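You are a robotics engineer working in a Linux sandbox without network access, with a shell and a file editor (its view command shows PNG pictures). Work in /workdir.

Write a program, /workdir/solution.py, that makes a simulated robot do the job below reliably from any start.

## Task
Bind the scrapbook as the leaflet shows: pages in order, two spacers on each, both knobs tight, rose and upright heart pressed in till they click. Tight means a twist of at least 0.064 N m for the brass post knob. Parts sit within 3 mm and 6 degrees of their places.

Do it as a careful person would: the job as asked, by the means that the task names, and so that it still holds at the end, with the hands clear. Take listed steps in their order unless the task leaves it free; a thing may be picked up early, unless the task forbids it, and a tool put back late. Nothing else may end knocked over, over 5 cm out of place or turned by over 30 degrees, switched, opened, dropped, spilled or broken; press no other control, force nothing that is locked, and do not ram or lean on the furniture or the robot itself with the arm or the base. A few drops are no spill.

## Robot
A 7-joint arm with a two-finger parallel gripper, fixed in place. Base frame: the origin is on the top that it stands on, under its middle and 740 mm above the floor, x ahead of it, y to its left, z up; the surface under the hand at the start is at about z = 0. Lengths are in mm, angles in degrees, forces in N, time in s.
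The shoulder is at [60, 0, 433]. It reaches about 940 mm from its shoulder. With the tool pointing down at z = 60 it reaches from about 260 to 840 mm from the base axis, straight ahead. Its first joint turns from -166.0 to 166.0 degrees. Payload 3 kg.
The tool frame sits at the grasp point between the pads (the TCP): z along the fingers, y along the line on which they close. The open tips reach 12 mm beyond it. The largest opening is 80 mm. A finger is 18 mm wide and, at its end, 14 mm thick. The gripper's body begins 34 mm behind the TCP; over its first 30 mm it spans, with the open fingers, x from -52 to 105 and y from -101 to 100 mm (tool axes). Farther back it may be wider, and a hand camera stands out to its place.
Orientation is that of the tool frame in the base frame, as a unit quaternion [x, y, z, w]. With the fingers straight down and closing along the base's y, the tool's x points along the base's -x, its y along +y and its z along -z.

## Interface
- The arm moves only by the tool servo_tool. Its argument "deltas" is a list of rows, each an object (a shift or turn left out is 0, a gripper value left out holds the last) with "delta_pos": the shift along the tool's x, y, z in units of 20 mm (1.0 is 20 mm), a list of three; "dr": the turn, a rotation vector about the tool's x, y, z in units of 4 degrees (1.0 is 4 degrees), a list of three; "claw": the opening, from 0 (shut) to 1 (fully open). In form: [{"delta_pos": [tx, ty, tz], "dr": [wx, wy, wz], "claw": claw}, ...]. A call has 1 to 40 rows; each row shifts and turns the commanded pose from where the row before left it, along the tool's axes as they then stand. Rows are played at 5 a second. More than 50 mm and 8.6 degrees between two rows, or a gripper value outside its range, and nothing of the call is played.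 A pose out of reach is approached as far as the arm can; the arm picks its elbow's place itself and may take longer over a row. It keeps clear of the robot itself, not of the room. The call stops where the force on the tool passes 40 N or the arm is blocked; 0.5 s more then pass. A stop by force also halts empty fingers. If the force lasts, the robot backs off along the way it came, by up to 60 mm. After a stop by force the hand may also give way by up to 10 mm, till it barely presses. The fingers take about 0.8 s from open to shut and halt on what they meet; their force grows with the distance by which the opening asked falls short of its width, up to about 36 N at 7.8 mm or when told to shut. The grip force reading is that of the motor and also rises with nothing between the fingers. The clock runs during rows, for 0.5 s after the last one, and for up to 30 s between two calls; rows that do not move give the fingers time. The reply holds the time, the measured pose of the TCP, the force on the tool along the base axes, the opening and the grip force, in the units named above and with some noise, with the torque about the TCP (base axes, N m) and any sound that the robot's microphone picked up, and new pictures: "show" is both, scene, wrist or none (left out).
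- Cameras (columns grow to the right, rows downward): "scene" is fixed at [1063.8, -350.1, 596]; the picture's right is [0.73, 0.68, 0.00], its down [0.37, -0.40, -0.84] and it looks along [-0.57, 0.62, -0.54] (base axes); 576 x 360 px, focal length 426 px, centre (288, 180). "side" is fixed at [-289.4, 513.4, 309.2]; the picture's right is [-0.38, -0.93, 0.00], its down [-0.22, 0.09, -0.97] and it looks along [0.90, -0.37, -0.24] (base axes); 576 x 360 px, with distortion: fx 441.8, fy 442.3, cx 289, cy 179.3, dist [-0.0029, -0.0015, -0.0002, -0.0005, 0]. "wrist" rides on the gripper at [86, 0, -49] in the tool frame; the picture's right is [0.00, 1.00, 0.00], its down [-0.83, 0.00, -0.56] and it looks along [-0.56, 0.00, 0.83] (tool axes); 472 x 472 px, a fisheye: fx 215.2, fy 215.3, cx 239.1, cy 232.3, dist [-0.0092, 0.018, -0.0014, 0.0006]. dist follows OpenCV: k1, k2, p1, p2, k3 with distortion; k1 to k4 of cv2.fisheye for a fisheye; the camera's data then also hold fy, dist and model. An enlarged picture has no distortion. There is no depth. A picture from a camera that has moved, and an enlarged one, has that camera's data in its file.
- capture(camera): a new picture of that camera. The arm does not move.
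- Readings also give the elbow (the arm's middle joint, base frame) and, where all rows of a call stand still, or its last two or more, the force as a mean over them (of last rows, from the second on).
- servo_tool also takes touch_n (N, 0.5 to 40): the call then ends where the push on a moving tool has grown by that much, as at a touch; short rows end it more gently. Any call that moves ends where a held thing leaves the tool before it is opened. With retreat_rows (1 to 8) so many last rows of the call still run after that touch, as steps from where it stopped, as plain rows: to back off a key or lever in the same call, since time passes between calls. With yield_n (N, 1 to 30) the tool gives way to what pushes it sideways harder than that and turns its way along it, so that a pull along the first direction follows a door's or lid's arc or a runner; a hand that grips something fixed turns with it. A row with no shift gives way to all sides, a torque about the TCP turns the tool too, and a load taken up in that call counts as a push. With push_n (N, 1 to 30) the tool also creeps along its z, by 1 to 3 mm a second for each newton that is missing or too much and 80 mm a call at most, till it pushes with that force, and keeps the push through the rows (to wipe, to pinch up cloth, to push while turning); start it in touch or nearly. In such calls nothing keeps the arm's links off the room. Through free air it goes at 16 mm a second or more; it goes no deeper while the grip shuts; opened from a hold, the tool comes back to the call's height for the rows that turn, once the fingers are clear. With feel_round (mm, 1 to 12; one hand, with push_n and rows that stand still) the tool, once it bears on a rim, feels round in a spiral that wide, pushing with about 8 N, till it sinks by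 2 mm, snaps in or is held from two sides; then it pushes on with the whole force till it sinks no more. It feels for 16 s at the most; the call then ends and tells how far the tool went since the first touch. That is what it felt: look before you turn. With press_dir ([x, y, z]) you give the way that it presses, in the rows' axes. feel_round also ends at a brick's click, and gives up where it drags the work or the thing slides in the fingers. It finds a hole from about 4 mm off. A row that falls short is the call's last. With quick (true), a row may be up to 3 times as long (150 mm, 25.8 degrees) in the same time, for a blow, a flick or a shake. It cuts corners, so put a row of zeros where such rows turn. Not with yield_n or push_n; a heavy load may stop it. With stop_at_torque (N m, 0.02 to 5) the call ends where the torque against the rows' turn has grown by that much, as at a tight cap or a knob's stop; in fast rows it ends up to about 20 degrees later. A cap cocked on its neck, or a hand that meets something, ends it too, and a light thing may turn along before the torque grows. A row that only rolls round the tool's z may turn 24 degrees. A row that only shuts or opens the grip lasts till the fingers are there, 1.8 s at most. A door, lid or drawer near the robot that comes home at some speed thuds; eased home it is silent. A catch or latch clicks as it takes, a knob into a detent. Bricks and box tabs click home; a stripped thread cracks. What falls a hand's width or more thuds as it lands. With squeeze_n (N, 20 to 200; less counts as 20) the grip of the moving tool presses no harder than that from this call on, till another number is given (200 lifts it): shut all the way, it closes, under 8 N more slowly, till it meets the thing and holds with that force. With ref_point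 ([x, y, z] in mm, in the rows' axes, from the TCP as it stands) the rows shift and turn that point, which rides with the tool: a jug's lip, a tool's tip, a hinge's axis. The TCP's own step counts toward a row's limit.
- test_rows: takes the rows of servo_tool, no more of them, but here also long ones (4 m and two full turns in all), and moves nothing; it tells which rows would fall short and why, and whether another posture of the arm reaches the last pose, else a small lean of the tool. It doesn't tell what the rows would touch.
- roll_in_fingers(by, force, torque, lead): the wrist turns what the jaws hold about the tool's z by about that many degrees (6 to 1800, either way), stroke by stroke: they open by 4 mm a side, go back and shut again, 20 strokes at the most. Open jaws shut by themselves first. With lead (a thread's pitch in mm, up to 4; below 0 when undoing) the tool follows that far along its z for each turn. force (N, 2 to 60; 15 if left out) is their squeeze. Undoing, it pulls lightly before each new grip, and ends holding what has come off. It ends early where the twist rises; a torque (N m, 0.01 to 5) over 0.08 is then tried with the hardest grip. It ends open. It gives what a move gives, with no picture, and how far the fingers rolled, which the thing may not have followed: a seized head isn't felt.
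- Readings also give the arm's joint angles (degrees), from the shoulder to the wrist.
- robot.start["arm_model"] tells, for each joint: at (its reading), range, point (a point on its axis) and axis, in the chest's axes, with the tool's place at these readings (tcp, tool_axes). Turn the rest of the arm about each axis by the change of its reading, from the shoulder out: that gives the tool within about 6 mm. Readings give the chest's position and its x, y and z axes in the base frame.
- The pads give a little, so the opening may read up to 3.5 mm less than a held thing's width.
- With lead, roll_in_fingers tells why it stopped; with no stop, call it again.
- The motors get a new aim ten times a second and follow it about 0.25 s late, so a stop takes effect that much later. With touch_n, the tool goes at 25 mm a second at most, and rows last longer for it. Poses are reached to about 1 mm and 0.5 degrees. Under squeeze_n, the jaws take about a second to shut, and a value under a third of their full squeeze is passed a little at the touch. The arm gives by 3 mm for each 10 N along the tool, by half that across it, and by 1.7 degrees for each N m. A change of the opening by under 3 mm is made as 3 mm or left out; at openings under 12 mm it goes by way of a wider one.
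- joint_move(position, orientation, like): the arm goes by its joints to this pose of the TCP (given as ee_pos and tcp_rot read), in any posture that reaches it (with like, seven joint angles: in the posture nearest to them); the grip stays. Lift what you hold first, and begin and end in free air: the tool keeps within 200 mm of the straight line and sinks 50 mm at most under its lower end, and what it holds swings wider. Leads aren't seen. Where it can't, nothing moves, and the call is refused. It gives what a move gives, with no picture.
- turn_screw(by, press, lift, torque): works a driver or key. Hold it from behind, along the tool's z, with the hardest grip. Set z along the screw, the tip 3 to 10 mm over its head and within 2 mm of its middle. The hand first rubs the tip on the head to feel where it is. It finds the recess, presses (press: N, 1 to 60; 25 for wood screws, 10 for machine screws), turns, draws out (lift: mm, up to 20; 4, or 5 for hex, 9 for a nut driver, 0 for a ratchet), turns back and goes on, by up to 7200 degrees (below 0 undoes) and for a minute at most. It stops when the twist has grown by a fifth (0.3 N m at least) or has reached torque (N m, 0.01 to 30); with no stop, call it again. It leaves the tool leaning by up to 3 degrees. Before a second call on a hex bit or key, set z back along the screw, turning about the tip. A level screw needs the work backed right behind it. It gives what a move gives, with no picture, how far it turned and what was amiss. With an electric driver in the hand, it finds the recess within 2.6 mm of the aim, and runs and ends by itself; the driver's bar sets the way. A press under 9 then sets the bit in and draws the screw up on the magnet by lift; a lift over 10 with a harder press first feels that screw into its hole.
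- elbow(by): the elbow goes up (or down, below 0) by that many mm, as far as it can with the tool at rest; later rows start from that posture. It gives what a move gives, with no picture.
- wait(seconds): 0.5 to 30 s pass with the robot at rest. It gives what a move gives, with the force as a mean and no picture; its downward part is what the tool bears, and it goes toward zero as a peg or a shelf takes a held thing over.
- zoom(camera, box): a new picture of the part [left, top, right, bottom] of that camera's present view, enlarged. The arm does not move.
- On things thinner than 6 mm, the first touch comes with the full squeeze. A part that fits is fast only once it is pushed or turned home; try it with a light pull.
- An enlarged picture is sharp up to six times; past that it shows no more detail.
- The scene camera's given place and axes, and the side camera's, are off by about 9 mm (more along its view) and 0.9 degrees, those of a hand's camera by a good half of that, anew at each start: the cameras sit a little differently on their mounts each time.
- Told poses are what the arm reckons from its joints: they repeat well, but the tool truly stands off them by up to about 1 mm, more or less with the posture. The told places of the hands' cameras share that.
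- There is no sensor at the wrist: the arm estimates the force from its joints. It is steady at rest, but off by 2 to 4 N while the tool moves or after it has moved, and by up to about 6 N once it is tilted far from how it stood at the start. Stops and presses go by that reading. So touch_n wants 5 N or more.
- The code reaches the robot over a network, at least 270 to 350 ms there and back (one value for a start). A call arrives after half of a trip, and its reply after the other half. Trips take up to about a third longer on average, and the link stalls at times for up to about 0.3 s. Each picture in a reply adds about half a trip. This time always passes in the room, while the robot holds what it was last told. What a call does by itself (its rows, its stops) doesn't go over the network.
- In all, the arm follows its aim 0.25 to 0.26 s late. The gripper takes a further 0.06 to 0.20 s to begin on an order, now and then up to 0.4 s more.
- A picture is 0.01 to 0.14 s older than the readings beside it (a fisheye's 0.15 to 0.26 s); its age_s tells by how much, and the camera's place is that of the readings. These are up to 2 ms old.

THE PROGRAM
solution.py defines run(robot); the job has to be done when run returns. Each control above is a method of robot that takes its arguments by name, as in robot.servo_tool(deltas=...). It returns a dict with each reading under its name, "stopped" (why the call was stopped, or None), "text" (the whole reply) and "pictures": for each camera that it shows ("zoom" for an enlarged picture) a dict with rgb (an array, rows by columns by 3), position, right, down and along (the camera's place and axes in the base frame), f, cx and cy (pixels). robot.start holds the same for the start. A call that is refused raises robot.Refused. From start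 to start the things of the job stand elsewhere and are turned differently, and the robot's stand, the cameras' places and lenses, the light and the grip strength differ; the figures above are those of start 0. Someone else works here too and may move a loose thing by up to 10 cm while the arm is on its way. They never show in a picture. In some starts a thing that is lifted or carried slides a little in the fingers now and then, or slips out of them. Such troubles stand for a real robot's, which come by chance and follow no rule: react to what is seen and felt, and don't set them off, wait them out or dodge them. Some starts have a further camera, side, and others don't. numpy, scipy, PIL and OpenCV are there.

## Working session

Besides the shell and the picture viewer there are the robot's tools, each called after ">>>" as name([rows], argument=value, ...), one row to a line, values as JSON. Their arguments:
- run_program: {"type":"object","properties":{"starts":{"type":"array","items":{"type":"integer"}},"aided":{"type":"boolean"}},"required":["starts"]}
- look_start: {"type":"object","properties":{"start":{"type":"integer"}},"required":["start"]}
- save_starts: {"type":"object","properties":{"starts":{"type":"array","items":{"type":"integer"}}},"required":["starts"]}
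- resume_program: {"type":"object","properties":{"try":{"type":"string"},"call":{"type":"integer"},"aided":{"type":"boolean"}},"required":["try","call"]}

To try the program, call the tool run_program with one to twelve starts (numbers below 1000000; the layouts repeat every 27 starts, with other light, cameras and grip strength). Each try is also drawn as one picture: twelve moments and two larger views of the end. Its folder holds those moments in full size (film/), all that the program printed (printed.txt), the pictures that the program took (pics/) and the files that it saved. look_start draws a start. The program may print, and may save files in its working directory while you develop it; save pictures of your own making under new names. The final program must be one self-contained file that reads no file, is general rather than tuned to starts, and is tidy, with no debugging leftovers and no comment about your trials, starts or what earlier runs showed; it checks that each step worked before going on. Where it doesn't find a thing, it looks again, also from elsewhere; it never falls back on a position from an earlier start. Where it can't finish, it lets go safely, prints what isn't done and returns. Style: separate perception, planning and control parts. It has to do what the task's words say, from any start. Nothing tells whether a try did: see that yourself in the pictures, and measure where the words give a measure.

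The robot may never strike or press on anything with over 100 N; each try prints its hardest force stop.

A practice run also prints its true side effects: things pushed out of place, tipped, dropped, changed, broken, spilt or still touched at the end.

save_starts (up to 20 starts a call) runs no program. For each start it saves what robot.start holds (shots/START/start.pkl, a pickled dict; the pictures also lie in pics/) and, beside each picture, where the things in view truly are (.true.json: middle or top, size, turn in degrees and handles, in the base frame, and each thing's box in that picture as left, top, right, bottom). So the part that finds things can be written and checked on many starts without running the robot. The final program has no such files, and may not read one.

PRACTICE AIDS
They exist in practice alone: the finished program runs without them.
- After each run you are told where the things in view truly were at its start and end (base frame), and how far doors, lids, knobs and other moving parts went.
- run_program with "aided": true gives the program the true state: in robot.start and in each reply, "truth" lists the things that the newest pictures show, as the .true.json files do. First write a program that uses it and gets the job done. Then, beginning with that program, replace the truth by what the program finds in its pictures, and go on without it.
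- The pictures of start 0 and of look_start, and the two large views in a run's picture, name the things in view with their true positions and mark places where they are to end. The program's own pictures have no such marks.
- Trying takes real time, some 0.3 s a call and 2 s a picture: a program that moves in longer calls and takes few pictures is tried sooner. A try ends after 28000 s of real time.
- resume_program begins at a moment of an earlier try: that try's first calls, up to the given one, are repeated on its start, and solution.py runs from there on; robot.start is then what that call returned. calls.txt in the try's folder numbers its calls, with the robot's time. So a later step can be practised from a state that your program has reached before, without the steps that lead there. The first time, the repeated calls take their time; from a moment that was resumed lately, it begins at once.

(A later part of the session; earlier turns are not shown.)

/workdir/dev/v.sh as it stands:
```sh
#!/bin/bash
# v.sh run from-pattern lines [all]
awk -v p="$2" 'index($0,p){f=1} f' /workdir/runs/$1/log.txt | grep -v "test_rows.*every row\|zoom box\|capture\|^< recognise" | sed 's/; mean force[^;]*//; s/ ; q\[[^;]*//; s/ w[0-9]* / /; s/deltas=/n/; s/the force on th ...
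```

```bash
cd /workdir; cat src/f_plan.py
```

```text
# ======================================================================================
# Planning
# ======================================================================================

def wrist_of(hand):
    return hand[:3, 3] - 210 * hand[:3, 2] - SHOULDER


def twist_of(hand):
    """How far the hand is turned on the wrist; near 47 and 407 the last joint is at its end."""
    return (heading_of(hand) - bearing(wrist_of(hand)) - 47) % 360 + 47


def strain(hand):
    """0 for a pose that the arm takes with ease, 1 at the limit of what it can do."""
    wrist, fingers, twist = wrist_of(hand), hand[:3, 2], twist_of(hand)
    lengthwise = wrist @ fingers
    crosswise = np.sqrt(wrist @ wrist - lengthwise ** 2) - WRIST_OFFSET
    reach = np.hypot(lengthwise, crosswise)
    forearm = np.arccos(min(1, (reach ** 2 + FOREARM ** 2 - UPPER_ARM ** 2) / (2 * FOREARM * reach)))
    bent_back = np.degrees(forearm - np.arctan2(crosswise, lengthwise))
    return max(0, (275 - reach) / 60, (reach - 680) / 39, (92 - twist) / 50, (twist - 362) / 50,
               (bent_back - 6) / 15)


def box_points(low, high, step):
    """Points on the front and the sides of a box in the tool's axes."""
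    spans = [np.linspace(a, b, int(np.ceil((b - a) / step)) + 1) for a, b in zip(low, high)]
    points = np.stack(np.meshgrid(*spans), -1).reshape(-1, 3)
    return points[(points[:, 0] == low[0]) | (points[:, 0] == high[0]) | (points[:, 2] == high[2])]


@functools.cache
def hand_points(narrow, wide, berth=2.5):
    """Points on the hand, with a berth round its body and the fingers anywhere between two openings."""
    fingers = [box_points(low, high, 3) for low, high in finger_boxes(narrow, wide)]
    body = [box_points(low - berth, high + berth, 5.5 if high[2] > -50 else 11) for low, high in BODY_BOXES]
    return np.vstack([*fingers, *body, ring(140, -150, 40), ring(100, -150, 30)])


def carried_points(kind, hold):
    """Points on a held part, in the tool's axes."""
    underside = lattice(PAGE[0], 120, *COVER[2:], 0, 8) if kind.sheet else kind.points[:0]
    return apply(np.linalg.inv(hold), np.vstack([kind.points, underside]))


class Room:
    """A map of heights over the table, in cells of 1 mm, to keep the hand off all that is there."""

    CORNER, SIZE = np.array([-560, -380]), np.array([1220, 880])

    def __init__(self, scene):
        self.book, self.grown = scene.book, {}
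        self.frame = pose(at=(*-self.CORNER, MAT_TOP)) @ np.linalg.inv(scene.book)
        self.heights = np.zeros(self.SIZE, np.float32)
        for solid in scene.solids():
            self.draw(apply(self.frame, solid))

    def draw(self, solid):
        low = np.clip(np.floor(solid[:, :2].min(0)), 0, self.SIZE - 1).astype(int)
        high = np.clip(np.ceil(solid[:, :2].max(0)) + 1, low + 1, self.SIZE).astype(int)
        xs, ys = np.mgrid[low[0]:high[0], low[1]:high[1]] + 0.5
        top = np.full(xs.shape, np.inf)
        for a, b, c, d in ConvexHull(np.vstack([solid, solid * [1, 1, 0] - UP])).equations:
            if c > -0.5:
                top = np.minimum(top, -(a * xs + b * ys + d) / max(c, 1e-3))
        cells = self.heights[low[0]:high[0], low[1]:high[1]]
        np.maximum(cells, top, out=cells, casting='same_kind')

    def above(self, points, margin):
        """How high points are above whatever stands within a margin of them."""
        if margin not in self.grown:
            self.grown[margin] = cv2.dilate(self.heights, disc(margin))
        local = apply(self.frame, points)
        cells = np.clip(local[:, :2].astype(int), 0, self.SIZE - 1)
        return local[:, 2] - self.grown[margin][cells[:, 0], cells[:, 1]]

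    def clearance(self, hand, points, margin):
        return float(self.above(apply(hand, points), margin).min())

    def in_sight(self, eye, point):
        return self.above(np.linspace(point + 22 * unit(eye - point), eye, 40), 3).min() > 0

    def openness(self):
        return cv2.distanceTransform(np.uint8(self.heights < MAT_TOP + 32), cv2.DIST_L2, 5)

    def headroom(self, point):
        """How far a point is from all that is tall enough to meet the gripper's body."""
        return self.openness[tuple(apply(self.frame, point)[:2].astype(int))]

    def free_spots(self, radius):
        """Points on the mat or the table with nothing else within a radius."""
        grid = lattice(MAT[0], MAT[1], -220, MAT[3] - 60, 0, 22)
        cells = (grid[:, :2] - self.CORNER).astype(int)
        spots = []
        for level in (MAT_TOP, 0):
            even = np.uint8(np.abs(self.heights - level) < 0.5)
            free = cv2.distanceTransform(even, cv2.DIST_L2, 5)[cells[:, 0], cells[:, 1]] > radius
            spots += list(apply(self.book, grid[free] + (level - MAT_TOP) * UP))
        return spots


def swing(a, b):
    """Poses from a to b on an arc about the arm's base, the hand turning the way that it can."""
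    turn = twist_of(b) - twist_of(a) + bearing(wrist_of(b)) - bearing(wrist_of(a))
    poses = line(a, b, 35, 8, turn)
    ends = [(level_distance(end[:2, 3], SHOULDER), bearing(end[:3, 3] - SHOULDER)) for end in (a, b)]
    for step, (radius, around) in zip(poses, np.linspace(*ends, len(poses) + 1)[1:]):
        step[:2, 3] = (SHOULDER + radius * spin(UP, around)[:, 0])[:2]
    return poses


def free_height(room, hand, points):
    """The least height of the TCP at which the hand can move about freely where it is."""
    lowest = apply(hand, points)[:, 2].min() - MAT_TOP
    return hand[2, 3] - min(room.clearance(hand, points, 10) - 10, lowest - 36)


def route(room, start, goal, points):
    """Poses from start to goal: straight up, over whatever is in the way, and straight down."""
    height = max(free_height(room, step, points) for step in [start, *swing(start, goal)])
    top, over = (raised(end, max(0, height - end[2, 3])) for end in (start, goal))
    up = [*line(start, top, 40, 8), top] if top[2, 3] > start[2, 3] + 2 else []
    down = [over, *line(over, goal, 30, 8)] if over[2, 3] > goal[2, 3] + 2 else [goal]
    return up + swing(top, over) + down


def hover_over(room, hand, points, least):
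    """The pose straight above, from which the hand can go elsewhere."""
    return raised(hand, max(least, free_height(room, hand, points) - hand[2, 3]))


def viewpoints(room, point, slant, distance, heading, pitch, unlike=None):
    """Poses of the hand, best first, from which the camera sees a point.

    The point is to lie at about a distance from the camera, and at a slant to the fingers' way.
    Heading and pitch are wishes. The view is to differ from that of the eye named as unlike.
    """
    options = []
    for turn, lean, extra in itertools.product(range(-165, 181, 15), {pitch, *range(-30, 46, 15)},
                                               (0, 25, 60)):
        axes = hand_axes(heading + turn, lean)
        sight = CAMERA_ON_HAND[:3, 3] + (distance + extra) * spin(Y, -slant)[:, 2]
        hand = pose(axes, point - axes @ sight)
        cost = abs(turn) / 60 + abs(lean - pitch) / 15 + extra / 30
        options += [(cost + 4 * strain(hand), hand)] if strain(hand) < 0.9 else []
    points = hand_points(0, FULL_OPENING)
    for _, hand in sorted(options, key=lambda option: option[0]):
        eye = apply(hand, CAMERA_ON_HAND[:3, 3])
        if (free_height(room, hand, points) < hand[2, 3] + 1 and room.in_sight(eye, point)
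                and (unlike is None or angle(eye - point, unlike - point) > 24)):
            yield hand


Hold = namedtuple('Hold', 'cost matrix width makeshift')  # the matrix: the hand in the part's frame
Stance = namedtuple('Stance', 'cost hand')
Pick = namedtuple('Pick', 'cost hold grasp drop')
FINGER_GAP = 4


def width_across(kind, hold):
    return round(np.ptp((kind.solids[0] if kind.sheet else kind.points) @ hold[:3, 1]))


@functools.cache
def holds_for(kind):
    """Ways to hold a kind of part, the surest first."""
    holds = []
    pitches = {sign * size for sign in (-1, 1) for size in (0, 7, 14, 20, 25, 31, 37, 46, 55, 64, 73, 90)}
    pitches |= {pitch + 180 for pitch in pitches if kind is not SPACER}
    slides = (0, -9, 9, -17, 17) if kind.sheet else (0,)
    for (rank, heading), pitch in itertools.product(enumerate(kind.headings), pitches):
        axes = hand_axes(heading, pitch)
        across = (kind.solids[0] - kind.middle) @ axes[:, 1]
        for slide, aside, depth in itertools.product(slides, (0, -3, 3, -6, 6), kind.depths):
            pinch = kind.middle + slide * spin(UP, heading)[:, 0]
            hold = pose(axes, pinch - axes @ (aside, -(across.min() + across.max()) / 2, depth))
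            over_face = apply(hold, [[-9, 0, TIP], [9, 0, TIP]])[:, 2].min() - kind.solids[0][:, 2].min()
            if not kind.sheet or abs(pitch) < 40 and 0.9 < over_face < 2.7:
                cost = (abs(wrap(pitch)) / 22 + abs(slide) / 14 + abs(aside) / 5
                        + abs(depth - kind.depths[0]) / 1.5 + 2 * (rank // 2)
                        + max(0, -wrap(pitch)) / 30)  # the camera then sees the part edge on
                holds.append(Hold(cost, hold, round(np.ptp(across)), False))
    return sorted(holds, key=lambda hold: hold.cost)


def makeshift_holds(thing):
    """Ways to pinch a small part just as it lies, good enough to carry it to an open spot."""
    holds = []
    for heading, pitch in itertools.product(range(0, 360, 5), (*range(-16, 17, 4), 23, -23, 32, -32, 42)):
        axes = hand_axes(heading, pitch)
        points = apply(thing.place, thing.kind.points) @ axes
        left, right = (points[across > across.max() - 0.7] for across in (-points[:, 1], points[:, 1]))
        span, (x, y, _) = right.mean(0) - left.mean(0), (left.mean(0) + right.mean(0)) / 2
        skew, depth = angle(span, Y), max(left[:, 2].min(), right[:, 2].min())
        for aside, overlap in itertools.product((0, -2, 2, -4, 4, -6, 6), (5.5, 4, 2.5)):
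            if skew < 26 and abs(aside) + abs(span[0]) / 2 < 8:
                hand = pose(axes, axes @ (x + aside, y, depth + overlap - TIP))
                cost = skew / 8 + abs(span[0]) + abs(pitch) / 22 + abs(aside) / 3 + (5.5 - overlap) / 1.5
                holds.append(Hold(cost, np.linalg.inv(thing.place) @ hand,
                                  round(np.ptp(points[:, 1])), True))
    return sorted(holds, key=lambda hold: hold.cost)


def alike(kind, place):
    """The poses that count as the same for a part; for a round one, its y axis is level in the first."""
    if not kind.round:
        return [place]
    if kind is SPACER and tilt(place) > 90:
        place = place @ FLIPPED
    uphill = bearing(place[2, :2]) if tilt(place) > 3 else 0
    places = [place @ pose(spin(UP, uphill + turn)) for turn in range(0, 360, 15)]
    return places + [one @ FLIPPED for one in places if kind is SPACER and tilt(place) > 65]


def stances(room, hands, width, now, rise=0.0, berth=2.5):
    """Those poses of the hand that are free and in reach, best first; it may stay higher by the rise."""
    points, found = hand_points(width, min(width + 2 * FINGER_GAP, FULL_OPENING), berth), []
    for hand in hands:
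        if abs(hand[2, 1]) > 0.26 or hand[2, 2] > -0.45:
            continue
        effort = max(strain(hand), strain(raised(hand, 50)))
        lift = max(0.0, 0.4 - room.clearance(hand, points, 1)) if effort < 1 else np.inf
        if lift <= rise:
            hand = raised(hand, lift)
            crowding = sum(room.clearance(hand, points, margin) < 0 for margin in (2, 4, 7))
            turning = abs(twist_of(hand) - twist_of(now)) / 200
            found.append(Stance(3 * effort + 0.7 * crowding + lift / 8 + turning, hand))
    return sorted(found, key=lambda stance: stance.cost)


def seat_stances(room, kind, hold, seat, now, spare=0.0):
    """Where the hand may let go of a part that it puts in its seat, best first.

    A small part may be let go a little above its seat; the spare is kept back from that.
    """
    if kind is KNOB:
        off_axis = np.linalg.norm(hold[:2, 3]) > 1.5 or angle(hold[:3, 2], -UP) > 4
        hands = [place @ hold for place in alike(kind, seat) if not off_axis]
        return stances(room, [hand for hand in hands if 140 < twist_of(hand) < 320], 25, now)
    to_post_top = POST_TOP - apply(np.linalg.inv(room.book), seat[:3, 3])[2]
    rise = 0 if kind.sheet else (min(24, to_post_top - 6) if kind is SPACER else 5.0) - spare
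    return stances(room, [place @ hold for place in alike(kind, seat)], width_across(kind, hold), now, rise)


def rest_stances(room, kind, hold, now):
    """Where the hand may put a part down so that it comes to lie the usual way, best first."""
    lean, towards = kind.rests[0]
    usual = spin(spin(UP, towards) @ Y, lean)
    spots = room.free_spots(92 if kind.sheet else 42) or room.free_spots(82 if kind.sheet else 25)
    spots.sort(key=lambda spot: level_distance(spot, now[:3, 3]) + 10 * (MAT_TOP - spot[2])
               + 1.5 * awkwardness(spot) + 4 * max(0, 112 - room.headroom(spot)))
    turns = (0, 180) if kind.sheet else range(0, 360, 30)
    closing = usual @ hold[:3, 1]
    levelled = turn_between(closing, closing * [1, 1, 0]) @ usual
    found = []
    for rest in sorted(range(-176, 177, 8), key=abs):
        hands = []
        for spot, turn in itertools.product(spots[:30:5], turns):
            axes = spin(UP, yaw(room.book) + turn) @ levelled @ spin(hold[:3, 1], rest)
            low = -(kind.points - kind.middle) @ (UP if kind.sheet else axes[2])  # a sheet swings flat
            hands.append(pose(axes, spot + low.max() * UP - axes @ kind.middle) @ hold)
        found += [Stance(cost + abs(rest) / 15, hand)
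                  for cost, hand in stances(room, hands, width_across(kind, hold), now, 4.0)]
        if found and abs(rest) / 15 > min(stance.cost for stance in found):
            break
    return sorted(found, key=lambda stance: stance.cost)


def varied(options, poses_of):
    """Leaves out each option whose poses are much like those of an earlier one."""
    given = []
    for option in options:
        poses = poses_of(option)
        if not any(all(np.less(apart(a, b), (25, 10)).all() for a, b in zip(poses, old)) for old in given):
            given.append(poses)
            yield option


def with_rests(room, kind, picks):
    """The picks, best first, each with some places to put the part down."""
    for pick in varied(sorted(picks, key=lambda pick: pick.cost), lambda pick: [pick.grasp]):
        rests = varied(rest_stances(room, kind, pick.hold.matrix, pick.grasp), lambda rest: rest[1:])
        yield from (pick._replace(drop=rest.hand) for rest in itertools.islice(rests, 3))


def picks_by_cost(room, thing, seat, now):
    """Ways to pick a part up, best first: for its seat, or else to put it down in a better way."""
    places, direct, indirect = alike(thing.kind, thing.place), [], []
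    for hold in holds_for(thing.kind):
        direct.sort(key=lambda pick: pick.cost)
        while direct and direct[0].cost < hold.cost + 0.6:
            yield direct.pop(0)
        grasps = stances(room, [place @ hold.matrix for place in places], hold.width, now)[:3]
        drops = seat_stances(room, thing.kind, hold.matrix, seat, grasps[0].hand, 1.0) if grasps else []
        for cost, hand in grasps:
            direct += [Pick(hold.cost + cost + drop.cost, hold, hand, drop.hand) for drop in drops[:2]]
            indirect += [] if drops else [Pick(hold.cost + cost, hold, hand, None)]
    yield from sorted(direct, key=lambda pick: pick.cost)
    yield from with_rests(room, thing.kind, indirect)
    holds = [] if thing.kind.sheet else makeshift_holds(thing)
    for berth in (2.5, 0.5):
        picks = (Pick(hold.cost + cost, hold, hand, None) for hold in holds
                 for cost, hand in stances(room, [thing.place @ hold.matrix], hold.width, now, 0, berth))
        yield from with_rests(room, thing.kind, itertools.islice(picks, 300))


def plan_picks(room, thing, seat, now):
    """The best ways to pick a part up that really differ."""
    picks = varied(picks_by_cost(room, thing, seat, now), lambda pick: [pick.grasp, pick.drop])
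    return itertools.islice(picks, 40)


def plan_drags(room, thing, now):
    """Ways to draw a sheet into easier reach under the shut fingers: their pose on it, and the shift."""
    face, drags = thing.kind.solids[0][:, 2].min(), []
    footprint = apply(thing.place, lattice(PAGE[0], 120, *COVER[2:], 0, 8))
    spots = apply(thing.place, [(10, 0, face), *((60, y, face + BLOCK_THICK) for y in (-16, 0, 16))])
    ways = [length * way for length in (90, 55) for way in ring(1, 0, 18)]
    for spot, way in itertools.product(spots, ways):
        gain = awkwardness(thing.middle) - awkwardness(thing.middle + way)
        swept = np.vstack([footprint + share * way for share in (0.2, 0.4, 0.6, 0.8, 1)])
        swept[:, 2] = spot[2] - room.above(spot[None], 1)[0]
        if gain > 25 and room.above(swept, 3).min() > -1:
            drags.append((-gain / 20 - (spot - thing.middle) @ unit(way) / 30, spot, way))
    for _, spot, way in sorted(drags, key=lambda drag: drag[0])[:12]:
        leans = [hand_axes(turn, pitch) for turn in range(0, 360, 20) for pitch in (0, -12, -22, 15, 30)]
        hands = [pose(axes, spot - axes @ (9 * -np.sign(axes[2, 0].round(2)), 0, TIP)) for axes in leans]
        for _, hand in stances(room, hands, 0, now)[:2]:
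            yield hand, way


def awkwardness(point):
    """How far a point lies outside the ring in which the arm works with ease."""
    return max(0.0, abs(level_distance(point, SHOULDER) - 480) - 60)
```

```bash
cd /workdir; W=170 dev/v.sh 024_start37 "======== heart" 110
```

```text
> do ======== heart (call 615)
< sight_cover [0.6, -1.0, 53.4] t0.0 y-0.4 0.70 
< is_there True heart [692.0, 409.0, 7.6] t179.9 y54.3 [0.76, 0.76] 
< choose_pick MAKESHIFT cost 7.0 [-4.86, 1.51, 7.89] [8.0, -0.1] grasp [694.1, 403.3, 14.7] h-85 p-8 tw245 drop [427.2, 311.1, 30.7] h-79 p-30 tw253 (11.4s)
> put_down 
< sight_cover [0.6, -1.1, 53.5] t0.0 y-0.4 0.72 
< is_there True heart [421.6, 320.6, 18.7] t180.0 y61.4 [0.78, 0.87] 
< choose_pick cost 9.5 [0.53, -0.0, 6.27] [7.0, -0.0] grasp [421.9, 320.5, 25.0] h-29 p-7 tw293 drop [339.4, 296.6, 26.8] h-30 p-26 tw295 
< measure_hold [0.69, 0.46, 6.21] [6.9, -0.2] 0.88 (expected [0.73, 0.01, 6.52] [6.9, -0.1]) turn 0.4 
> put_down 
  #671 go n9 touch_n=6 t1250.5 ; [340.5, 297.7, 27.5] ; F[-0.3, -3.3, 3.1] ; w23.6; stopped in row 9: TOUCH
< sight_cover [0.7, -0.6, 53.4] t0.0 y-0.5 0.72 
< is_there True heart [336.1, 298.6, 18.9] t179.9 y63.2 [0.77, 0.85] 
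< choose_pick cost 9.0 [-2.47, -0.0, 6.27] [7.0, -0.0] grasp [339.0, 297.2, 24.8] h-27 p-7 tw290 drop [297.8, 316.6, 25.8] h-30 p-26 tw290 (1.9s)
< measure_hold [-2.52, 0.51, 5.39] [7.7, 0.4] 0.83 (expected [-2.42, -0.01, 6.12] [7.2, 0.2]) turn 1.0 
> put_down 
< sight_cover [0.6, -0.8, 53.5] t0.0 y-0.5 0.73 
< is_there True heart [291.1, 322.7, 19.1] t179.9 y56.7 [0.72, 0.82] 
< choose_pick cost 9.1 [-2.47, -0.0, 6.27] [7.0, -0.0] grasp [293.8, 320.9, 25.0] h-33 p-7 tw276 drop [405.9, 294.0, 25.8] h-60 p-26 tw271 (1.2s)
< measure_hold [-2.26, 0.51, 5.67] [7.3, 0.2] 0.87 (expected [-2.23, 0.01, 6.16] [6.9, -0.1]) turn 1.1 
> put_down 
  #732 go n9 touch_n=6 t1343.8 ; [406.4, 295.0, 25.8] ; F[1.1, -2.4, 4.1] ; w23.6; stopped in row 9: TOUCH
< sight_cover [0.7, -0.8, 53.4] t0.0 y-0.5 0.72 
!! heart: no heart was found
> recover 
> survey 
< take_stock leaflet [46.9, 223.4, -10.9] t0.1 y-0.4 knob [431, 212, 21] 2.8; rose [697, 274, 29] 2.5; knob [689, 342, 21] 1.3 (2.4s)
< find_on_seat [0.1, -1.3, 0.5] t7.0 y-0.5 0.20 
< sight_cover [0.6, -1.0, 53.4] t0.0 y-0.4 0.72 
< is_there True heart [431.4, 209.2, 18.8] t180.0 y40.4 [0.63, 0.86] 
< choose_pick cost 9.4 [0.51, 0.0, 7.06] [20.0, 0.0] grasp [430.1, 210.6, 25.6] h130 p-20 tw91 drop [363.8, 226.5, 27.7] h120 p38 tw103 
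< measure_hold [0.64, 0.42, 6.37] [19.9, -0.2] 0.85 (expected [0.73, -0.01, 6.78] [19.9, -0.1]) turn 1.8 
> put_down 
  #803 go n9 touch_n=6 t1497.2 ; [364.2, 226.8, 28.1] ; F[1.5, -1.9, 4.6] ; w23.2; stopped in row 9: TOUCH
< sight_cover [0.9, -1.0, 53.7] t0.0 y-0.4 0.66 
< is_there True heart [357.1, 236.6, 19.1] t179.9 y31.2 [0.59, 0.75] 
< choose_pick cost 9.7 [-2.47, -0.0, 6.27] [7.0, -0.0] grasp [358.8, 233.9, 25.0] h-59 p-7 tw267 drop [318.3, 293.6, 25.8] h-60 p-26 tw265 (1.7s)
< measure_hold [-2.62, 0.4, 5.89] [7.4, 0.2] 0.86 (expected [-2.54, 0.0, 6.18] [7.1, 0.2]) turn 0.3 
> put_down 
< sight_cover [0.6, -1.0, 53.6] t0.0 y-0.4 0.70 
< is_there True heart [384.2, 194.3, 18.7] t180.0 y0.1 [0.69, 0.84] 
< choose_pick cost 9.1 [-2.47, -0.0, 6.27] [7.0, -0.0] grasp [384.2, 191.0, 24.6] h-90 p-7 tw243 drop [382.4, 184.1, 26.8] h-90 p-34 tw258 (1.5s)
< measure_hold [-2.9, 0.43, 5.3] [8.0, -0.1] 0.81 (expected [-2.88, 0.01, 6.15] [7.0, -0.1]) turn 1.0 
> put_down 
< sight_cover [0.7, -0.7, 53.5] t0.0 y-0.5 0.71 
< is_there True heart [336.8, 320.2, 18.6] t180.0 y30.7 [0.76, 0.77] 
< choose_pick cost 9.1 [-2.47, -0.0, 6.27] [7.0, -0.0] grasp [338.4, 317.4, 24.6] h-59 p-7 tw255 drop [340.1, 315.3, 25.8] h-60 p-26 tw264 (1.6s)
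< measure_hold [-2.64, 0.46, 5.72] [7.4, 0.1] 0.87 (expected [-2.62, -0.0, 6.37] [7.2, 0.1]) turn 0.4 
> put_down 
< sight_cover [0.8, -0.7, 53.6] t0.0 y-0.4 0.70 
< is_there True heart [336.3, 322.4, 18.8] t180.0 y27.4 [0.74, 0.74] 
< choose_pick cost 9.1 [-2.47, -0.0, 6.27] [7.0, -0.0] grasp [337.8, 319.5, 24.8] h-63 p-7 tw252 drop [340.1, 315.3, 25.8] h-60 p-26 tw264 
< measure_hold [-2.77, 0.43, 5.89] [7.4, 0.1] 0.87 (expected [-2.76, 0.02, 5.88] [6.9, -0.1]) turn 0.7 
> put_down 
< sight_cover [0.6, -0.9, 53.6] t0.0 y-0.4 0.69 
< is_there True heart [334.1, 323.1, 18.8] t180.0 y30.5 [0.73, 0.76] 
< choose_pick cost 9.1 [-2.47, -0.0, 6.27] [7.0, -0.0] grasp [335.7, 320.4, 24.7] h-60 p-7 tw255 drop [274.4, 315.0, 25.8] h-60 p-26 tw258 (1.6s)
< measure_hold [-2.72, 0.43, 5.32] [7.4, 0.0] 0.86 (expected [-2.67, 0.01, 6.15] [7.2, -0.1]) turn 0.4 
> put_down 
< sight_cover [0.8, -0.8, 53.6] t0.0 y-0.4 0.70 
< is_there True heart [272.9, 322.4, 18.7] t180.0 y27.9 [0.7, 0.76] 
< choose_pick cost 9.1 [-2.47, -0.0, 6.27] [7.0, -0.0] grasp [274.4, 319.6, 24.7] h-62 p-7 tw245 drop [296.3, 315.1, 25.8] h-60 p-26 tw260 
< measure_hold [-2.85, 0.34, 5.45] [7.3, 0.2] 0.88 (expected [-2.82, -0.02, 6.12] [6.9, 0.1]) turn 1.4 
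> put_down 
  #978 go n9 touch_n=6 t1767.1 ; [296.9, 315.2, 25.8] ; F[0.2, -2.9, 3.0] ; w23.6; stopped in row 9: TOUCH
< sight_cover [0.8, -0.8, 53.6] t0.0 y-0.4 0.71 
< is_there True heart [292.9, 320.3, 18.9] t180.0 y28.1 [0.74, 0.77] 
< choose_pick cost 9.1 [-2.47, -0.0, 6.27] [7.0, -0.0] grasp [294.5, 317.5, 24.9] h-62 p-7 tw248 drop [296.3, 315.1, 25.8] h-60 p-26 tw260 (1.7s)
< measure_hold [-2.08, 0.44, 5.92] [7.1, -0.4] 0.87 (expected [-2.06, 0.03, 6.19] [6.8, -0.4]) turn 0.6 
> put_down 
  #1009 go n9 touch_n=6 t1815.4 ; [318.5, 316.5, 25.8] ; F[1.0, -1.6, 4.4] ; w23.6; stopped in row 9: TOUCH
< sight_cover [0.7, -0.9, 53.6] t0.0 y-0.4 0.70 
< is_there True heart [315.3, 321.0, 18.8] t180.0 y30.6 [0.71, 0.7] 
< choose_pick cost 9.1 [-2.47, -0.0, 6.27] [7.0, -0.0] grasp [316.9, 318.2, 24.8] h-59 p-7 tw253 drop [274.4, 315.0, 25.8] h-60 p-26 tw258 
< measure_hold [-1.98, 0.46, 5.56] [7.2, 0.1] 0.86 (expected [-1.93, 0.01, 6.15] [6.7, 0.0]) turn 0.5 
> put_down 
< sight_cover [0.7, -0.8, 53.6] t0.0 y-0.5 0.70 
< is_there True heart [270.0, 321.0, 18.8] t180.0 y31.8 [0.67, 0.75] 
< choose_pick cost 9.1 [-2.47, -0.0, 6.27] [7.0, -0.0] grasp [271.7, 318.3, 24.7] h-58 p-7 tw249 drop [274.4, 315.0, 25.8] h-60 p-26 tw258 
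< measure_hold [-2.79, 0.38, 6.13] [7.5, 0.1] 0.84 (expected [-2.77, -0.0, 6.25] [7.3, -0.0]) turn 1.3 
> put_down 
< sight_cover [0.7, -0.4, 53.6] t0.0 y-0.5 0.71 
< is_there True heart [271.4, 319.6, 18.8] t180.0 y28.1 [0.67, 0.7] 
< choose_pick cost 9.1 [-2.47, -0.0, 6.27] [7.0, -0.0] grasp [272.9, 316.8, 24.7] h-62 p-7 tw246 drop [274.4, 315.0, 25.8] h-60 p-26 tw258 
< measure_hold [-2.29, 0.34, 6.33] [7.6, 0.4] 0.89 (expected [-2.27, -0.0, 6.86] [7.1, -0.1]) turn 0.7 
> put_down 
!! Stopped: too many tries. Not done: heart, rose.
END
```

```bash
cd /workdir; cat src/b_kit.py; sed -n 1,156p src/a_head.py
```

```text
# ======================================================================================
# Measures of the hand and of the kit
# ======================================================================================

def box(x0, x1, y0, y1, z0, z1):
    return np.array([x0, y0, z0], float), np.array([x1, y1, z1], float)


SHOULDER = np.array([60.0, 0.0, 433.0])
UPPER_ARM, FOREARM, WRIST_OFFSET = 326.6, 392.8, 88.0
CAMERA_ON_HAND = pose(spin(UP, 90) @ spin(X, -34.2), (86, 0, -49))
FIELD_COSINE = np.cos(np.radians(63))
FULL_OPENING, TIP = 80.0, 12.0
BODY_BOXES = [box(-22, 22, -101, 101, -60, -34), box(-32, 32, -104, 104, -104, -60),
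              box(-53, -30, -35, 35, -95, -43), box(74, 110, -14, 14, -90, -45),
              box(30, 80, -7, 7, -100, -65), box(-45, 45, -95, 95, -150, -100)]


def finger_boxes(narrow, wide):
    """The room that both fingers take up between two openings, in the tool's axes."""
    boxes = []
    for half, thick, back, front in ((9, 14, -9, TIP), (10, 27, -34, -7)):
        boxes += [box(-half, half, narrow / 2, wide / 2 + thick, back, front),
                  box(-half, half, -wide / 2 - thick, -narrow / 2, back, front)]
    return boxes


# How the tones (light, yellow, red) drop from the inside of an edge to its outside.
ANY, LIGHTER, GOLDEN = np.zeros(3), np.array([1.0, 0, 0]), np.array([0, 1.8, 0.7])


def edges(corners, step, cue=ANY, closed=True, foot=False):
    """Rows of point, direction, surface normal and cue along a counter-clockwise polygon.

    The polygon lies on a top face, or at the foot of a wall.
    """
    points, ways = along(corners, step, closed)
    normals = np.cross(ways, UP) if foot else np.tile(UP, (len(points), 1))
    return np.c_[points, ways, normals, np.tile(cue, (len(points), 1))]


def turned(rows, matrix):
    """Edge rows moved by a pose."""
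    axes = matrix[:3, :3].T
    return np.c_[apply(matrix, rows[:, :3]), rows[:, 3:6] @ axes, rows[:, 6:9] @ axes, rows[:, 9:]]


def outline(body, eye, step, cue, gap):
    """Edge rows round a convex body, as an eye sees it."""
    local = (body - eye) @ turn_between(UP, unit(eye - body.mean(0)))
    flat = (local[:, :2] / local[:, 2:] * local[:, 2].mean()).astype(np.float32)
    first = cv2.convexHull(flat, clockwise=False, returnPoints=False)[:, 0]
    second = np.roll(first, -1)
    spans = np.linalg.norm(flat[second] - flat[first], axis=1)
    spots = np.arange(step / 2, spans.sum(), step)
    side = np.minimum(np.searchsorted(spans.cumsum(), spots), len(spans) - 1)
    ways = body[second[side]] - body[first[side]]
    points = body[second[side]] - ways * ((spans.cumsum()[side] - spots) / spans[side])[:, None]
    return np.c_[points, unit(ways), 0 * ways, np.tile(cue, (len(ways), 1))][spans[side] < gap]


class Shape:
    """What a thing looks like: edges on its faces, and the outlines of convex bodies.

    A stretch of outline longer than the gap only bridges a hollow, and is no edge.
    The slack is how far the real edges may lie from these. A pin is a body under the
    plane z = 0, where the rest of the thing hides it from above.
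    """

    def __init__(self, marks=(), bodies=(), cue=ANY, step=1.2, gap=np.inf, slack=0.4, pin=None):
        self.marks = np.vstack([np.zeros((0, 12)), *marks])
        self.bodies, self.cue, self.step = bodies, cue, step
        self.gap, self.slack, self.pin = gap, slack, pin

    def edges_seen_from(self, eye):
        facing = np.sum(unit(eye - self.marks[:, :3]) * self.marks[:, 6:9], axis=1) > 0.12
        rows = [self.marks[facing]]
        rows += [outline(body, eye, self.step, self.cue, self.gap) for body in self.bodies]
        if self.pin is not None:
            pin = outline(self.pin, eye, self.step / 2, ANY, self.gap)
            crossing = pin[:, :2] - (eye[:2] - pin[:, :2]) * pin[:, 2:3] / max(eye[2], 1e-3)
            rows.append(pin[(np.linalg.norm(crossing, axis=1) > 12.5) & (pin[:, 2] < -0.5)])
        return np.vstack(rows)


def lathe(*profile, at=(0.0, 0.0)):
    """Points of a round body, from pairs of radius and height."""
    return np.vstack([ring(radius, z, at=at) for radius, z in profile])


FLIPPED = pose(spin(Y, 180))

# The book's frame lies on the mat midway between the posts; x runs to the tabs, y to the leaflet.
# A sheet's frame lies likewise on its underside, midway between its holes.
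MAT_TOP, POST_TOP, POST_Y = 11.0, 66.0, 28.0
POST_SIDES = (('upper', POST_Y), ('lower', -POST_Y))
PAGE_THICK, COVER_THICK, BLOCK_THICK, SPACER_THICK, KNOB_HALF = 2.4, 4.0, 8.0, 8.0, 8.0
SOCKET_TOP = 2 * (COVER_THICK + BLOCK_THICK) + 4 * (PAGE_THICK + SPACER_THICK)
BLOCK = (37, 83, -33, 33)
CARD = (42.35, 77.65, -27.6, 27.6)
PAGE = (-11.9, 107.9, -44.8, 44.8)
COVER = (-14.9, 110.9, -47.9, 47.9)
JIG = (-23.7, 119.7, -56.7, 56.7)
SPINE_X = 16.0
SOCKETS = {'heart': (60.0, 21.1), 'rose': (60.0, -12.0)}


def block_edges(thick):
    top = thick + BLOCK_THICK
    return [edges(rectangle(*CARD, top), 4, LIGHTER), edges(rectangle(*BLOCK, top), 4),
            edges(rectangle(*BLOCK, thick), 4, foot=True)]


def sheet_edges(extent, thick):
    holes = [edges(ring(3.35, thick, at=(0, y)), 2, -LIGHTER) for y in (-POST_Y, POST_Y)]
    return [*block_edges(thick), *holes, edges(rectangle(*extent, thick), 4),
            edges(rectangle(*extent, 0), 6, foot=True)]


def spine_edge(z):
    return edges([[SPINE_X, -44, z], [SPINE_X, 44, z]], 3, closed=False)


POSTS = [lathe((2.85, 13), (2.85, POST_TOP - 1), (2, POST_TOP), at=(0, y)) for y in (-POST_Y, POST_Y)]
BACK_SHAPE = Shape([*block_edges(COVER_THICK), spine_edge(COVER_THICK),
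                    edges(rectangle(*COVER, COVER_THICK), 4)])
BOOK_SHAPE = Shape([*block_edges(COVER_THICK), spine_edge(COVER_THICK), edges(rectangle(*JIG, 6.2), 4),
                    edges(rectangle(-15.9, 111.9, -48.9, 48.9, 6), 4, -LIGHTER)], POSTS, GOLDEN, 2.5)
PAGE_SHAPE = Shape([*sheet_edges(PAGE, PAGE_THICK), spine_edge(PAGE_THICK)])
COVER_SHAPE = Shape(sheet_edges(COVER, COVER_THICK) + [
    edges(ring(radius, COVER_THICK + BLOCK_THICK, at=at), 2, cue)
    for at in SOCKETS.values() for radius, cue in ((2.2, -LIGHTER), (3.6, GOLDEN))])

# Spacer and knob have their frame in their middle; heart and rose have it where the pin begins.
SPACER_BODY = lathe((7.5, -4), (8, -3.5), (8, 3.5), (7.5, 4))
SPACER_FACE = np.vstack([edges(ring(7.55, 4), 1.5), edges(ring(4.3, 4), 1.5),
                         edges(ring(3.5, 3.3), 1.5)])
SPACER_SHAPE = Shape([SPACER_FACE, turned(SPACER_FACE, FLIPPED)], [SPACER_BODY])
KNOB_BODY = lathe((10.4, -6.5), (10.8, 2.7), (10.05, 6), (5, 7.1))
KNOB_BOSS = lathe((8, -KNOB_HALF), (8, 0))
KNOB_SHAPE = Shape([edges(ring(10.05, 6), 2), edges(ring(10.8, 2.7), 2, foot=True),
                    turned(np.vstack([edges(ring(10.4, 6.5), 2), edges(ring(3, 8), 1.5)]), FLIPPED)],
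                   [KNOB_BODY], GOLDEN)
PIN = lathe((1.1, -7.8), (2, -6.7), (2, 0))
HEART_HALF = np.array([[0, -11.25], [2, -10.05], [4, -8.65], [6, -7.05], [7.9, -5.15], [9.9, -2.65],
                       [11.2, -0.25], [11.8, 1.35], [12, 2.95], [11.6, 5.15], [10.4, 7.15],
                       [8.6, 8.45], [6.1, 9.05], [4, 8.65], [2, 7.35], [0, 5.15]])
HEART_RIM = np.c_[np.vstack([HEART_HALF, HEART_HALF[-2:0:-1] * [-1, 1]]), np.zeros(30)]
HEART_BODY = np.vstack([HEART_RIM, HEART_RIM + 7.7 * UP])
HEART_SHAPE = Shape([edges(HEART_RIM + 7.7 * UP, 1.5), turned(edges(HEART_RIM, 1.5), FLIPPED)],
                    [HEART_BODY], GOLDEN, gap=9, pin=PIN)
STAND_BODY = lathe((8, 0), (6, 13))
STANDS = [pose(at=(176, y, 0)) for y in (80, 145)]
ROSE_BODY = lathe((16.5, 0), (16.5, 11), (6, 15))
PETAL_TIPS = np.array([
    [-13.6, -6.1, 11.4], [-9.4, -6.1, 13.6], [-13.6, -9.1, 1.1], [-12.1, -9.5, 12], [-2.8, -14.9, 3.2],
    [0.7, -15.6, 3.6], [1.3, -15.4, 1.2], [9.6, -13.8, 5.3], [14.1, -12.6, 3], [16.4, -11, 2],
    [17.3, -8.2, 2.6], [17.2, 5.2, 10.5], [16.3, 5.9, 2.2], [17, 7, 10.2], [13.8, 9.3, 2.8],
    [11.2, 11.4, 8.7], [2.2, 16.4, 6.3], [2.2, 18.1, 0.9], [-0.1, 18.4, 0.9], [-3, 16, 5.7],
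    [-11.8, 11.2, 7.8], [-13.4, 10.6, 3.8], [-15.6, 7, 1.5], [-16.5, 4.5, 1]])
ROSE_SHAPE = Shape([], [PETAL_TIPS], slack=0.6)
MAT = (-291.5, 387.5, -84.5, 185.5)
AREA = ((-500, 550), (-330, 300))  # where loose parts are looked for

# The leaflet's frame lies on the table, in the middle of the line where its face would meet it.
LEAFLET_LEAN = pose(spin(X, 60))
LEAFLET_FACE = apply(LEAFLET_LEAN, rectangle(-210, 210, 4, 301, 0))
LEAFLET_SHAPE = Shape([turned(edges([[-210, 150, 0], [-210, 4, 0], [210, 4, 0], [210, 150, 0]], 6,
                                    closed=False), LEAFLET_LEAN)])
ROBOT_STAND = np.vstack([rectangle(-250, 150, -131, 220, z) for z in (0, 101)])

# Colours, to draw what a thing looks like from above.
BROWN, TEAL, WOOD, TAN = (150, 125, 108), (150, 172, 160), (235, 190, 150), (215, 182, 145)
BEIGE, CREAM, WHITE, PRINT = (240, 222, 195), (235, 220, 195), (250, 244, 230), (220, 120, 135)
CARD_PATCHES = [(rectangle(*CARD, 0), WHITE), (ring(8, 0, at=(60, 1)), PRINT)]
AROUND_JIG = rectangle(-40, 136, -72, 68, 0)
BOOK_PATCHES = [(rectangle(-120, 220, -130, 190, 0), TEAL), (rectangle(-120, 220, *MAT[2:], 0), BROWN),
                (rectangle(*JIG, 0), WOOD), (rectangle(*COVER, 0), TAN),
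                (rectangle(COVER[0], SPINE_X, *COVER[2:], 0), BEIGE), *CARD_PATCHES]


@dataclass(eq=False)
class Kind:
    """A kind of part: how it looks, how much room it takes, how it may lie and how it is held."""

    name: str
    shape: Shape
    solids: list  # convex bodies; the fingers take the first
    middle: np.ndarray
    depths: tuple  # how far beyond the TCP its middle may sit in the fingers, best first
    headings: tuple = (0,)  # of the hand on the part; a round part needs only one
    rests: tuple = ((0, 0),)  # how it rests by itself, as tilt and direction; the usual way first
    leans: tuple = ()  # how else it may be found, propped on something
    cue: str = ''  # which tone gives a small part away
    patches: list = None  # how a sheet looks from above
    squeeze: float = 200

    def __post_init__(self):
        self.middle = np.array(self.middle, float)
        self.points = np.vstack(self.solids)
        self.radius = np.linalg.norm(self.points - self.middle, axis=1).max()
        self.round, self.sheet = len(self.headings) == 1, self.patches is not None


def slab(extent, bottom, top):
    return np.vstack([rectangle(*extent, bottom), rectangle(*extent, top)])


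BEYOND_BOARD = slab((555, 700, -120, 200), -MAT_TOP, 40)  # other people's things lie there


def sheet(name, shape, extents, thick, patches):
    solids = [slab(BLOCK, thick, thick + BLOCK_THICK)] + [slab(one, 0, thick) for one in extents]
    return Kind(name, shape, solids, (60, 0, thick + BLOCK_THICK / 2), (9.2, 10.5, 12),
                (0, 180, 90, 270), patches=patches)


def page(colour_name, colour, tab_y):
    tab = (PAGE[1], 120, tab_y - 10, tab_y + 10)
    return sheet(colour_name + ' page', PAGE_SHAPE, [PAGE, tab], PAGE_THICK,
                 [(rectangle(*PAGE, 0), colour), (rectangle(*tab, 0), colour),
                  (rectangle(PAGE[0], SPINE_X, *PAGE[2:], 0), BEIGE), *CARD_PATCHES])


PAGES = [page('pink', (235, 140, 160), -33), page('green', (160, 205, 170), -11),
         page('yellow', (250, 218, 120), 11), page('blue', (125, 160, 215), 33)]
FRONT_COVER = sheet('front cover', COVER_SHAPE, [COVER], COVER_THICK,
                    [(rectangle(*COVER, 0), CREAM), (rectangle(*BLOCK, 0), WHITE)])
BACK_COVER = sheet('back cover', BACK_SHAPE, [COVER], COVER_THICK, BOOK_PATCHES[3:])
SHEETS = [*PAGES, FRONT_COVER]
SPACER = Kind('spacer', SPACER_SHAPE, [SPACER_BODY], (0, 0, 0), (9.2, 7.5, 10.5, 12), cue='light',
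              rests=((0, 0), (90, 0)), leans=((30, 0), (58, 0)))
KNOB = Kind('knob', KNOB_SHAPE, [KNOB_BODY, KNOB_BOSS], (0, 0, -2), (8, 6, 9.5, 11), cue='yellow',
            rests=((0, 0), (180, 0), (90, 0)), leans=((35, 0), (135, 0)))
HEART = Kind('heart', HEART_SHAPE, [HEART_BODY, PIN], (0, 2, 4), (8.5, 7, 10, 11.5),
             (90, 270, 0, 180, 45, 135, 225, 315), cue='yellow',
             rests=((41.5, 90), (0, 0), (180, 0), (90, 90)),
             leans=((44, -40), (44, 220), (38, 20), (38, 160), (90, -40), (90, 220)))
ROSE = Kind('rose', ROSE_SHAPE, [ROSE_BODY, PIN], (0, 0, 7), (3, 5), cue='red',
            leans=((30, 0), (30, 120), (30, 240), (150, 0)), squeeze=20)
SMALL_PARTS = [SPACER, KNOB, HEART, ROSE]
CHARMS = [HEART, ROSE]

Step = namedtuple('Step', 'name kind seat')


def leaflet_steps():
    """The leaflet's steps in their order, each with its part's seat in the book's frame."""
    steps, height = [], COVER_THICK + BLOCK_THICK
    for kind in PAGES:
        steps.append(Step(kind.name, kind, pose(at=(0, 0, height))))
        height += PAGE_THICK + SPACER_THICK
        steps += [Step(f'{side} spacer on the {kind.name}', SPACER,
                       pose(at=(0, y, height - SPACER_THICK / 2))) for side, y in POST_SIDES]
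    steps.append(Step('front cover', FRONT_COVER, pose(at=(0, 0, height))))
    height += COVER_THICK
    steps += [Step(f'{side} knob', KNOB, pose(at=(0, y, height + KNOB_HALF))) for side, y in POST_SIDES]
    return steps + [Step(kind.name, kind, pose(at=(*SOCKETS[kind.name], height + BLOCK_THICK)))
                    for kind in CHARMS]
"""Binds the scrapbook: four pages with two spacers each, front cover, two knobs, rose and heart.

Lengths are in mm, angles in degrees, forces in N. A pose is a 4 x 4 matrix in the base frame.
The file has five parts: geometry and the kit's measures, perception, planning, control, the job.
"""
import functools
import itertools
from collections import namedtuple
from dataclasses import dataclass

import cv2
import numpy as np
from scipy.spatial import ConvexHull
from scipy.spatial.transform import Rotation

cv2.setNumThreads(1)


class Trouble(Exception):
    """A step did not work out; the caller may look again and try anew."""


# ======================================================================================
# Geometry
# ======================================================================================

X, Y, UP = np.eye(3)


def unit(v):
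    v = np.asarray(v, float)
    return v / (np.linalg.norm(v, axis=-1, keepdims=True) + 1e-12)


def wrap(degrees):
    return (degrees + 180.0) % 360.0 - 180.0


def bearing(v):
    return float(np.degrees(np.arctan2(v[1], v[0])))


def angle(a, b):
    return float(np.degrees(np.arccos(np.clip(unit(a) @ unit(b), -1, 1))))


def spin(axis, degrees):
    return cv2.Rodrigues(np.asarray(axis, float) * np.radians(degrees))[0]


def turn_between(a, b):
    """The shortest rotation that takes direction a to direction b."""
    axis = np.cross(a, b)
    if np.linalg.norm(axis) < 1e-9:
        axis = np.cross(a, X if abs(a[0]) < 0.9 else Y)
    return spin(unit(axis), angle(a, b))


def pose(axes=np.eye(3), at=(0, 0, 0)):
    matrix = np.eye(4)
    matrix[:3, :3], matrix[:3, 3] = axes, at
    return matrix


def level_pose(at, yaw):
    return pose(spin(UP, yaw), at)


def apply(matrix, points):
    return np.asarray(points, float) @ matrix[:3, :3].T + matrix[:3, 3]


def shifted(matrix, by):
    return pose(matrix[:3, :3], matrix[:3, 3] + by)


def raised(matrix, by):
    return shifted(matrix, by * UP)


def backed(hand, by):
    """The hand drawn back along its own fingers."""
    return shifted(hand, -by * hand[:3, 2])


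def at_height(point, eye, height):
    """Where the line of sight from the eye through a point reaches a height."""
    return eye + (point - eye) * (eye[2] - height) / (eye[2] - point[2])


def level_distance(a, b):
    return float(np.hypot(a[0] - b[0], a[1] - b[1]))


def tilt(matrix):
    return angle(matrix[:3, 2], UP)


def yaw(matrix):
    return bearing(matrix[:3, 0])


def apart(a, b):
    """Distance and angle between two poses."""
    turn = np.linalg.norm(Rotation.from_matrix(a[:3, :3].T @ b[:3, :3]).as_rotvec(degrees=True))
    return float(np.linalg.norm(a[:3, 3] - b[:3, 3])), float(turn)


def hand_axes(heading, pitch=0.0):
    """Fingers down, camera side towards the heading; a pitch above 0 lifts the camera side."""
    return spin(UP, heading) @ np.diag([1.0, -1.0, -1.0]) @ spin(Y, pitch)


def heading_of(hand):
    return bearing((hand[0, 0] - hand[1, 1], hand[1, 0] + hand[0, 1]))


def pitch_of(hand):
    return float(np.degrees(np.arcsin(np.clip(hand[2, 0], -1, 1))))


def line(a, b, step, turn_step, turn=None):
    """Poses from a (left out) to b on a straight line; turn says which way round the hand goes."""
    turn = wrap(heading_of(b) - heading_of(a)) if turn is None else turn
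    lean = Rotation.from_matrix(spin(UP, -turn) @ b[:3, :3] @ a[:3, :3].T).as_rotvec(degrees=True)
    shift = b[:3, 3] - a[:3, 3]
    count = int(np.ceil(max(np.linalg.norm(shift) / step,
                            np.hypot(turn, np.linalg.norm(lean)) / turn_step, 1)))
    return [pose(spin(UP, turn * t) @ spin(lean, t) @ a[:3, :3], a[:3, 3] + t * shift)
            for t in np.arange(1, count + 1) / count]


def ring(radius, z, count=24, at=(0.0, 0.0)):
    turn = np.arange(count) * 2 * np.pi / count
    return np.c_[at[0] + radius * np.cos(turn), at[1] + radius * np.sin(turn), np.full(count, z)]


def rectangle(x0, x1, y0, y1, z):
    return np.array([[x0, y0, z], [x1, y0, z], [x1, y1, z], [x0, y1, z]], float)


def lattice(x0, x1, y0, y1, z, step):
    xs, ys = (np.linspace(a, b, int(abs(b - a) / step) + 2) for a, b in ((x0, x1), (y0, y1)))
    return np.array([[x, y, z] for x in xs for y in ys])


def along(corners, step, closed=True):
    """Evenly spread points on a polygon, and the polygon's direction at each."""
    corners = np.vstack([corners, corners[:1]]) if closed else np.asarray(corners, float)
    sides = np.diff(corners, axis=0)
    ends = np.cumsum(np.linalg.norm(sides, axis=1))
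    count = max(2, int(ends[-1] / step))
    spots = (np.arange(count) + 0.5) * ends[-1] / count
    side = np.searchsorted(ends, spots)
    way = unit(sides[side])
    return corners[side + 1] - way * (ends[side] - spots)[:, None], way
```

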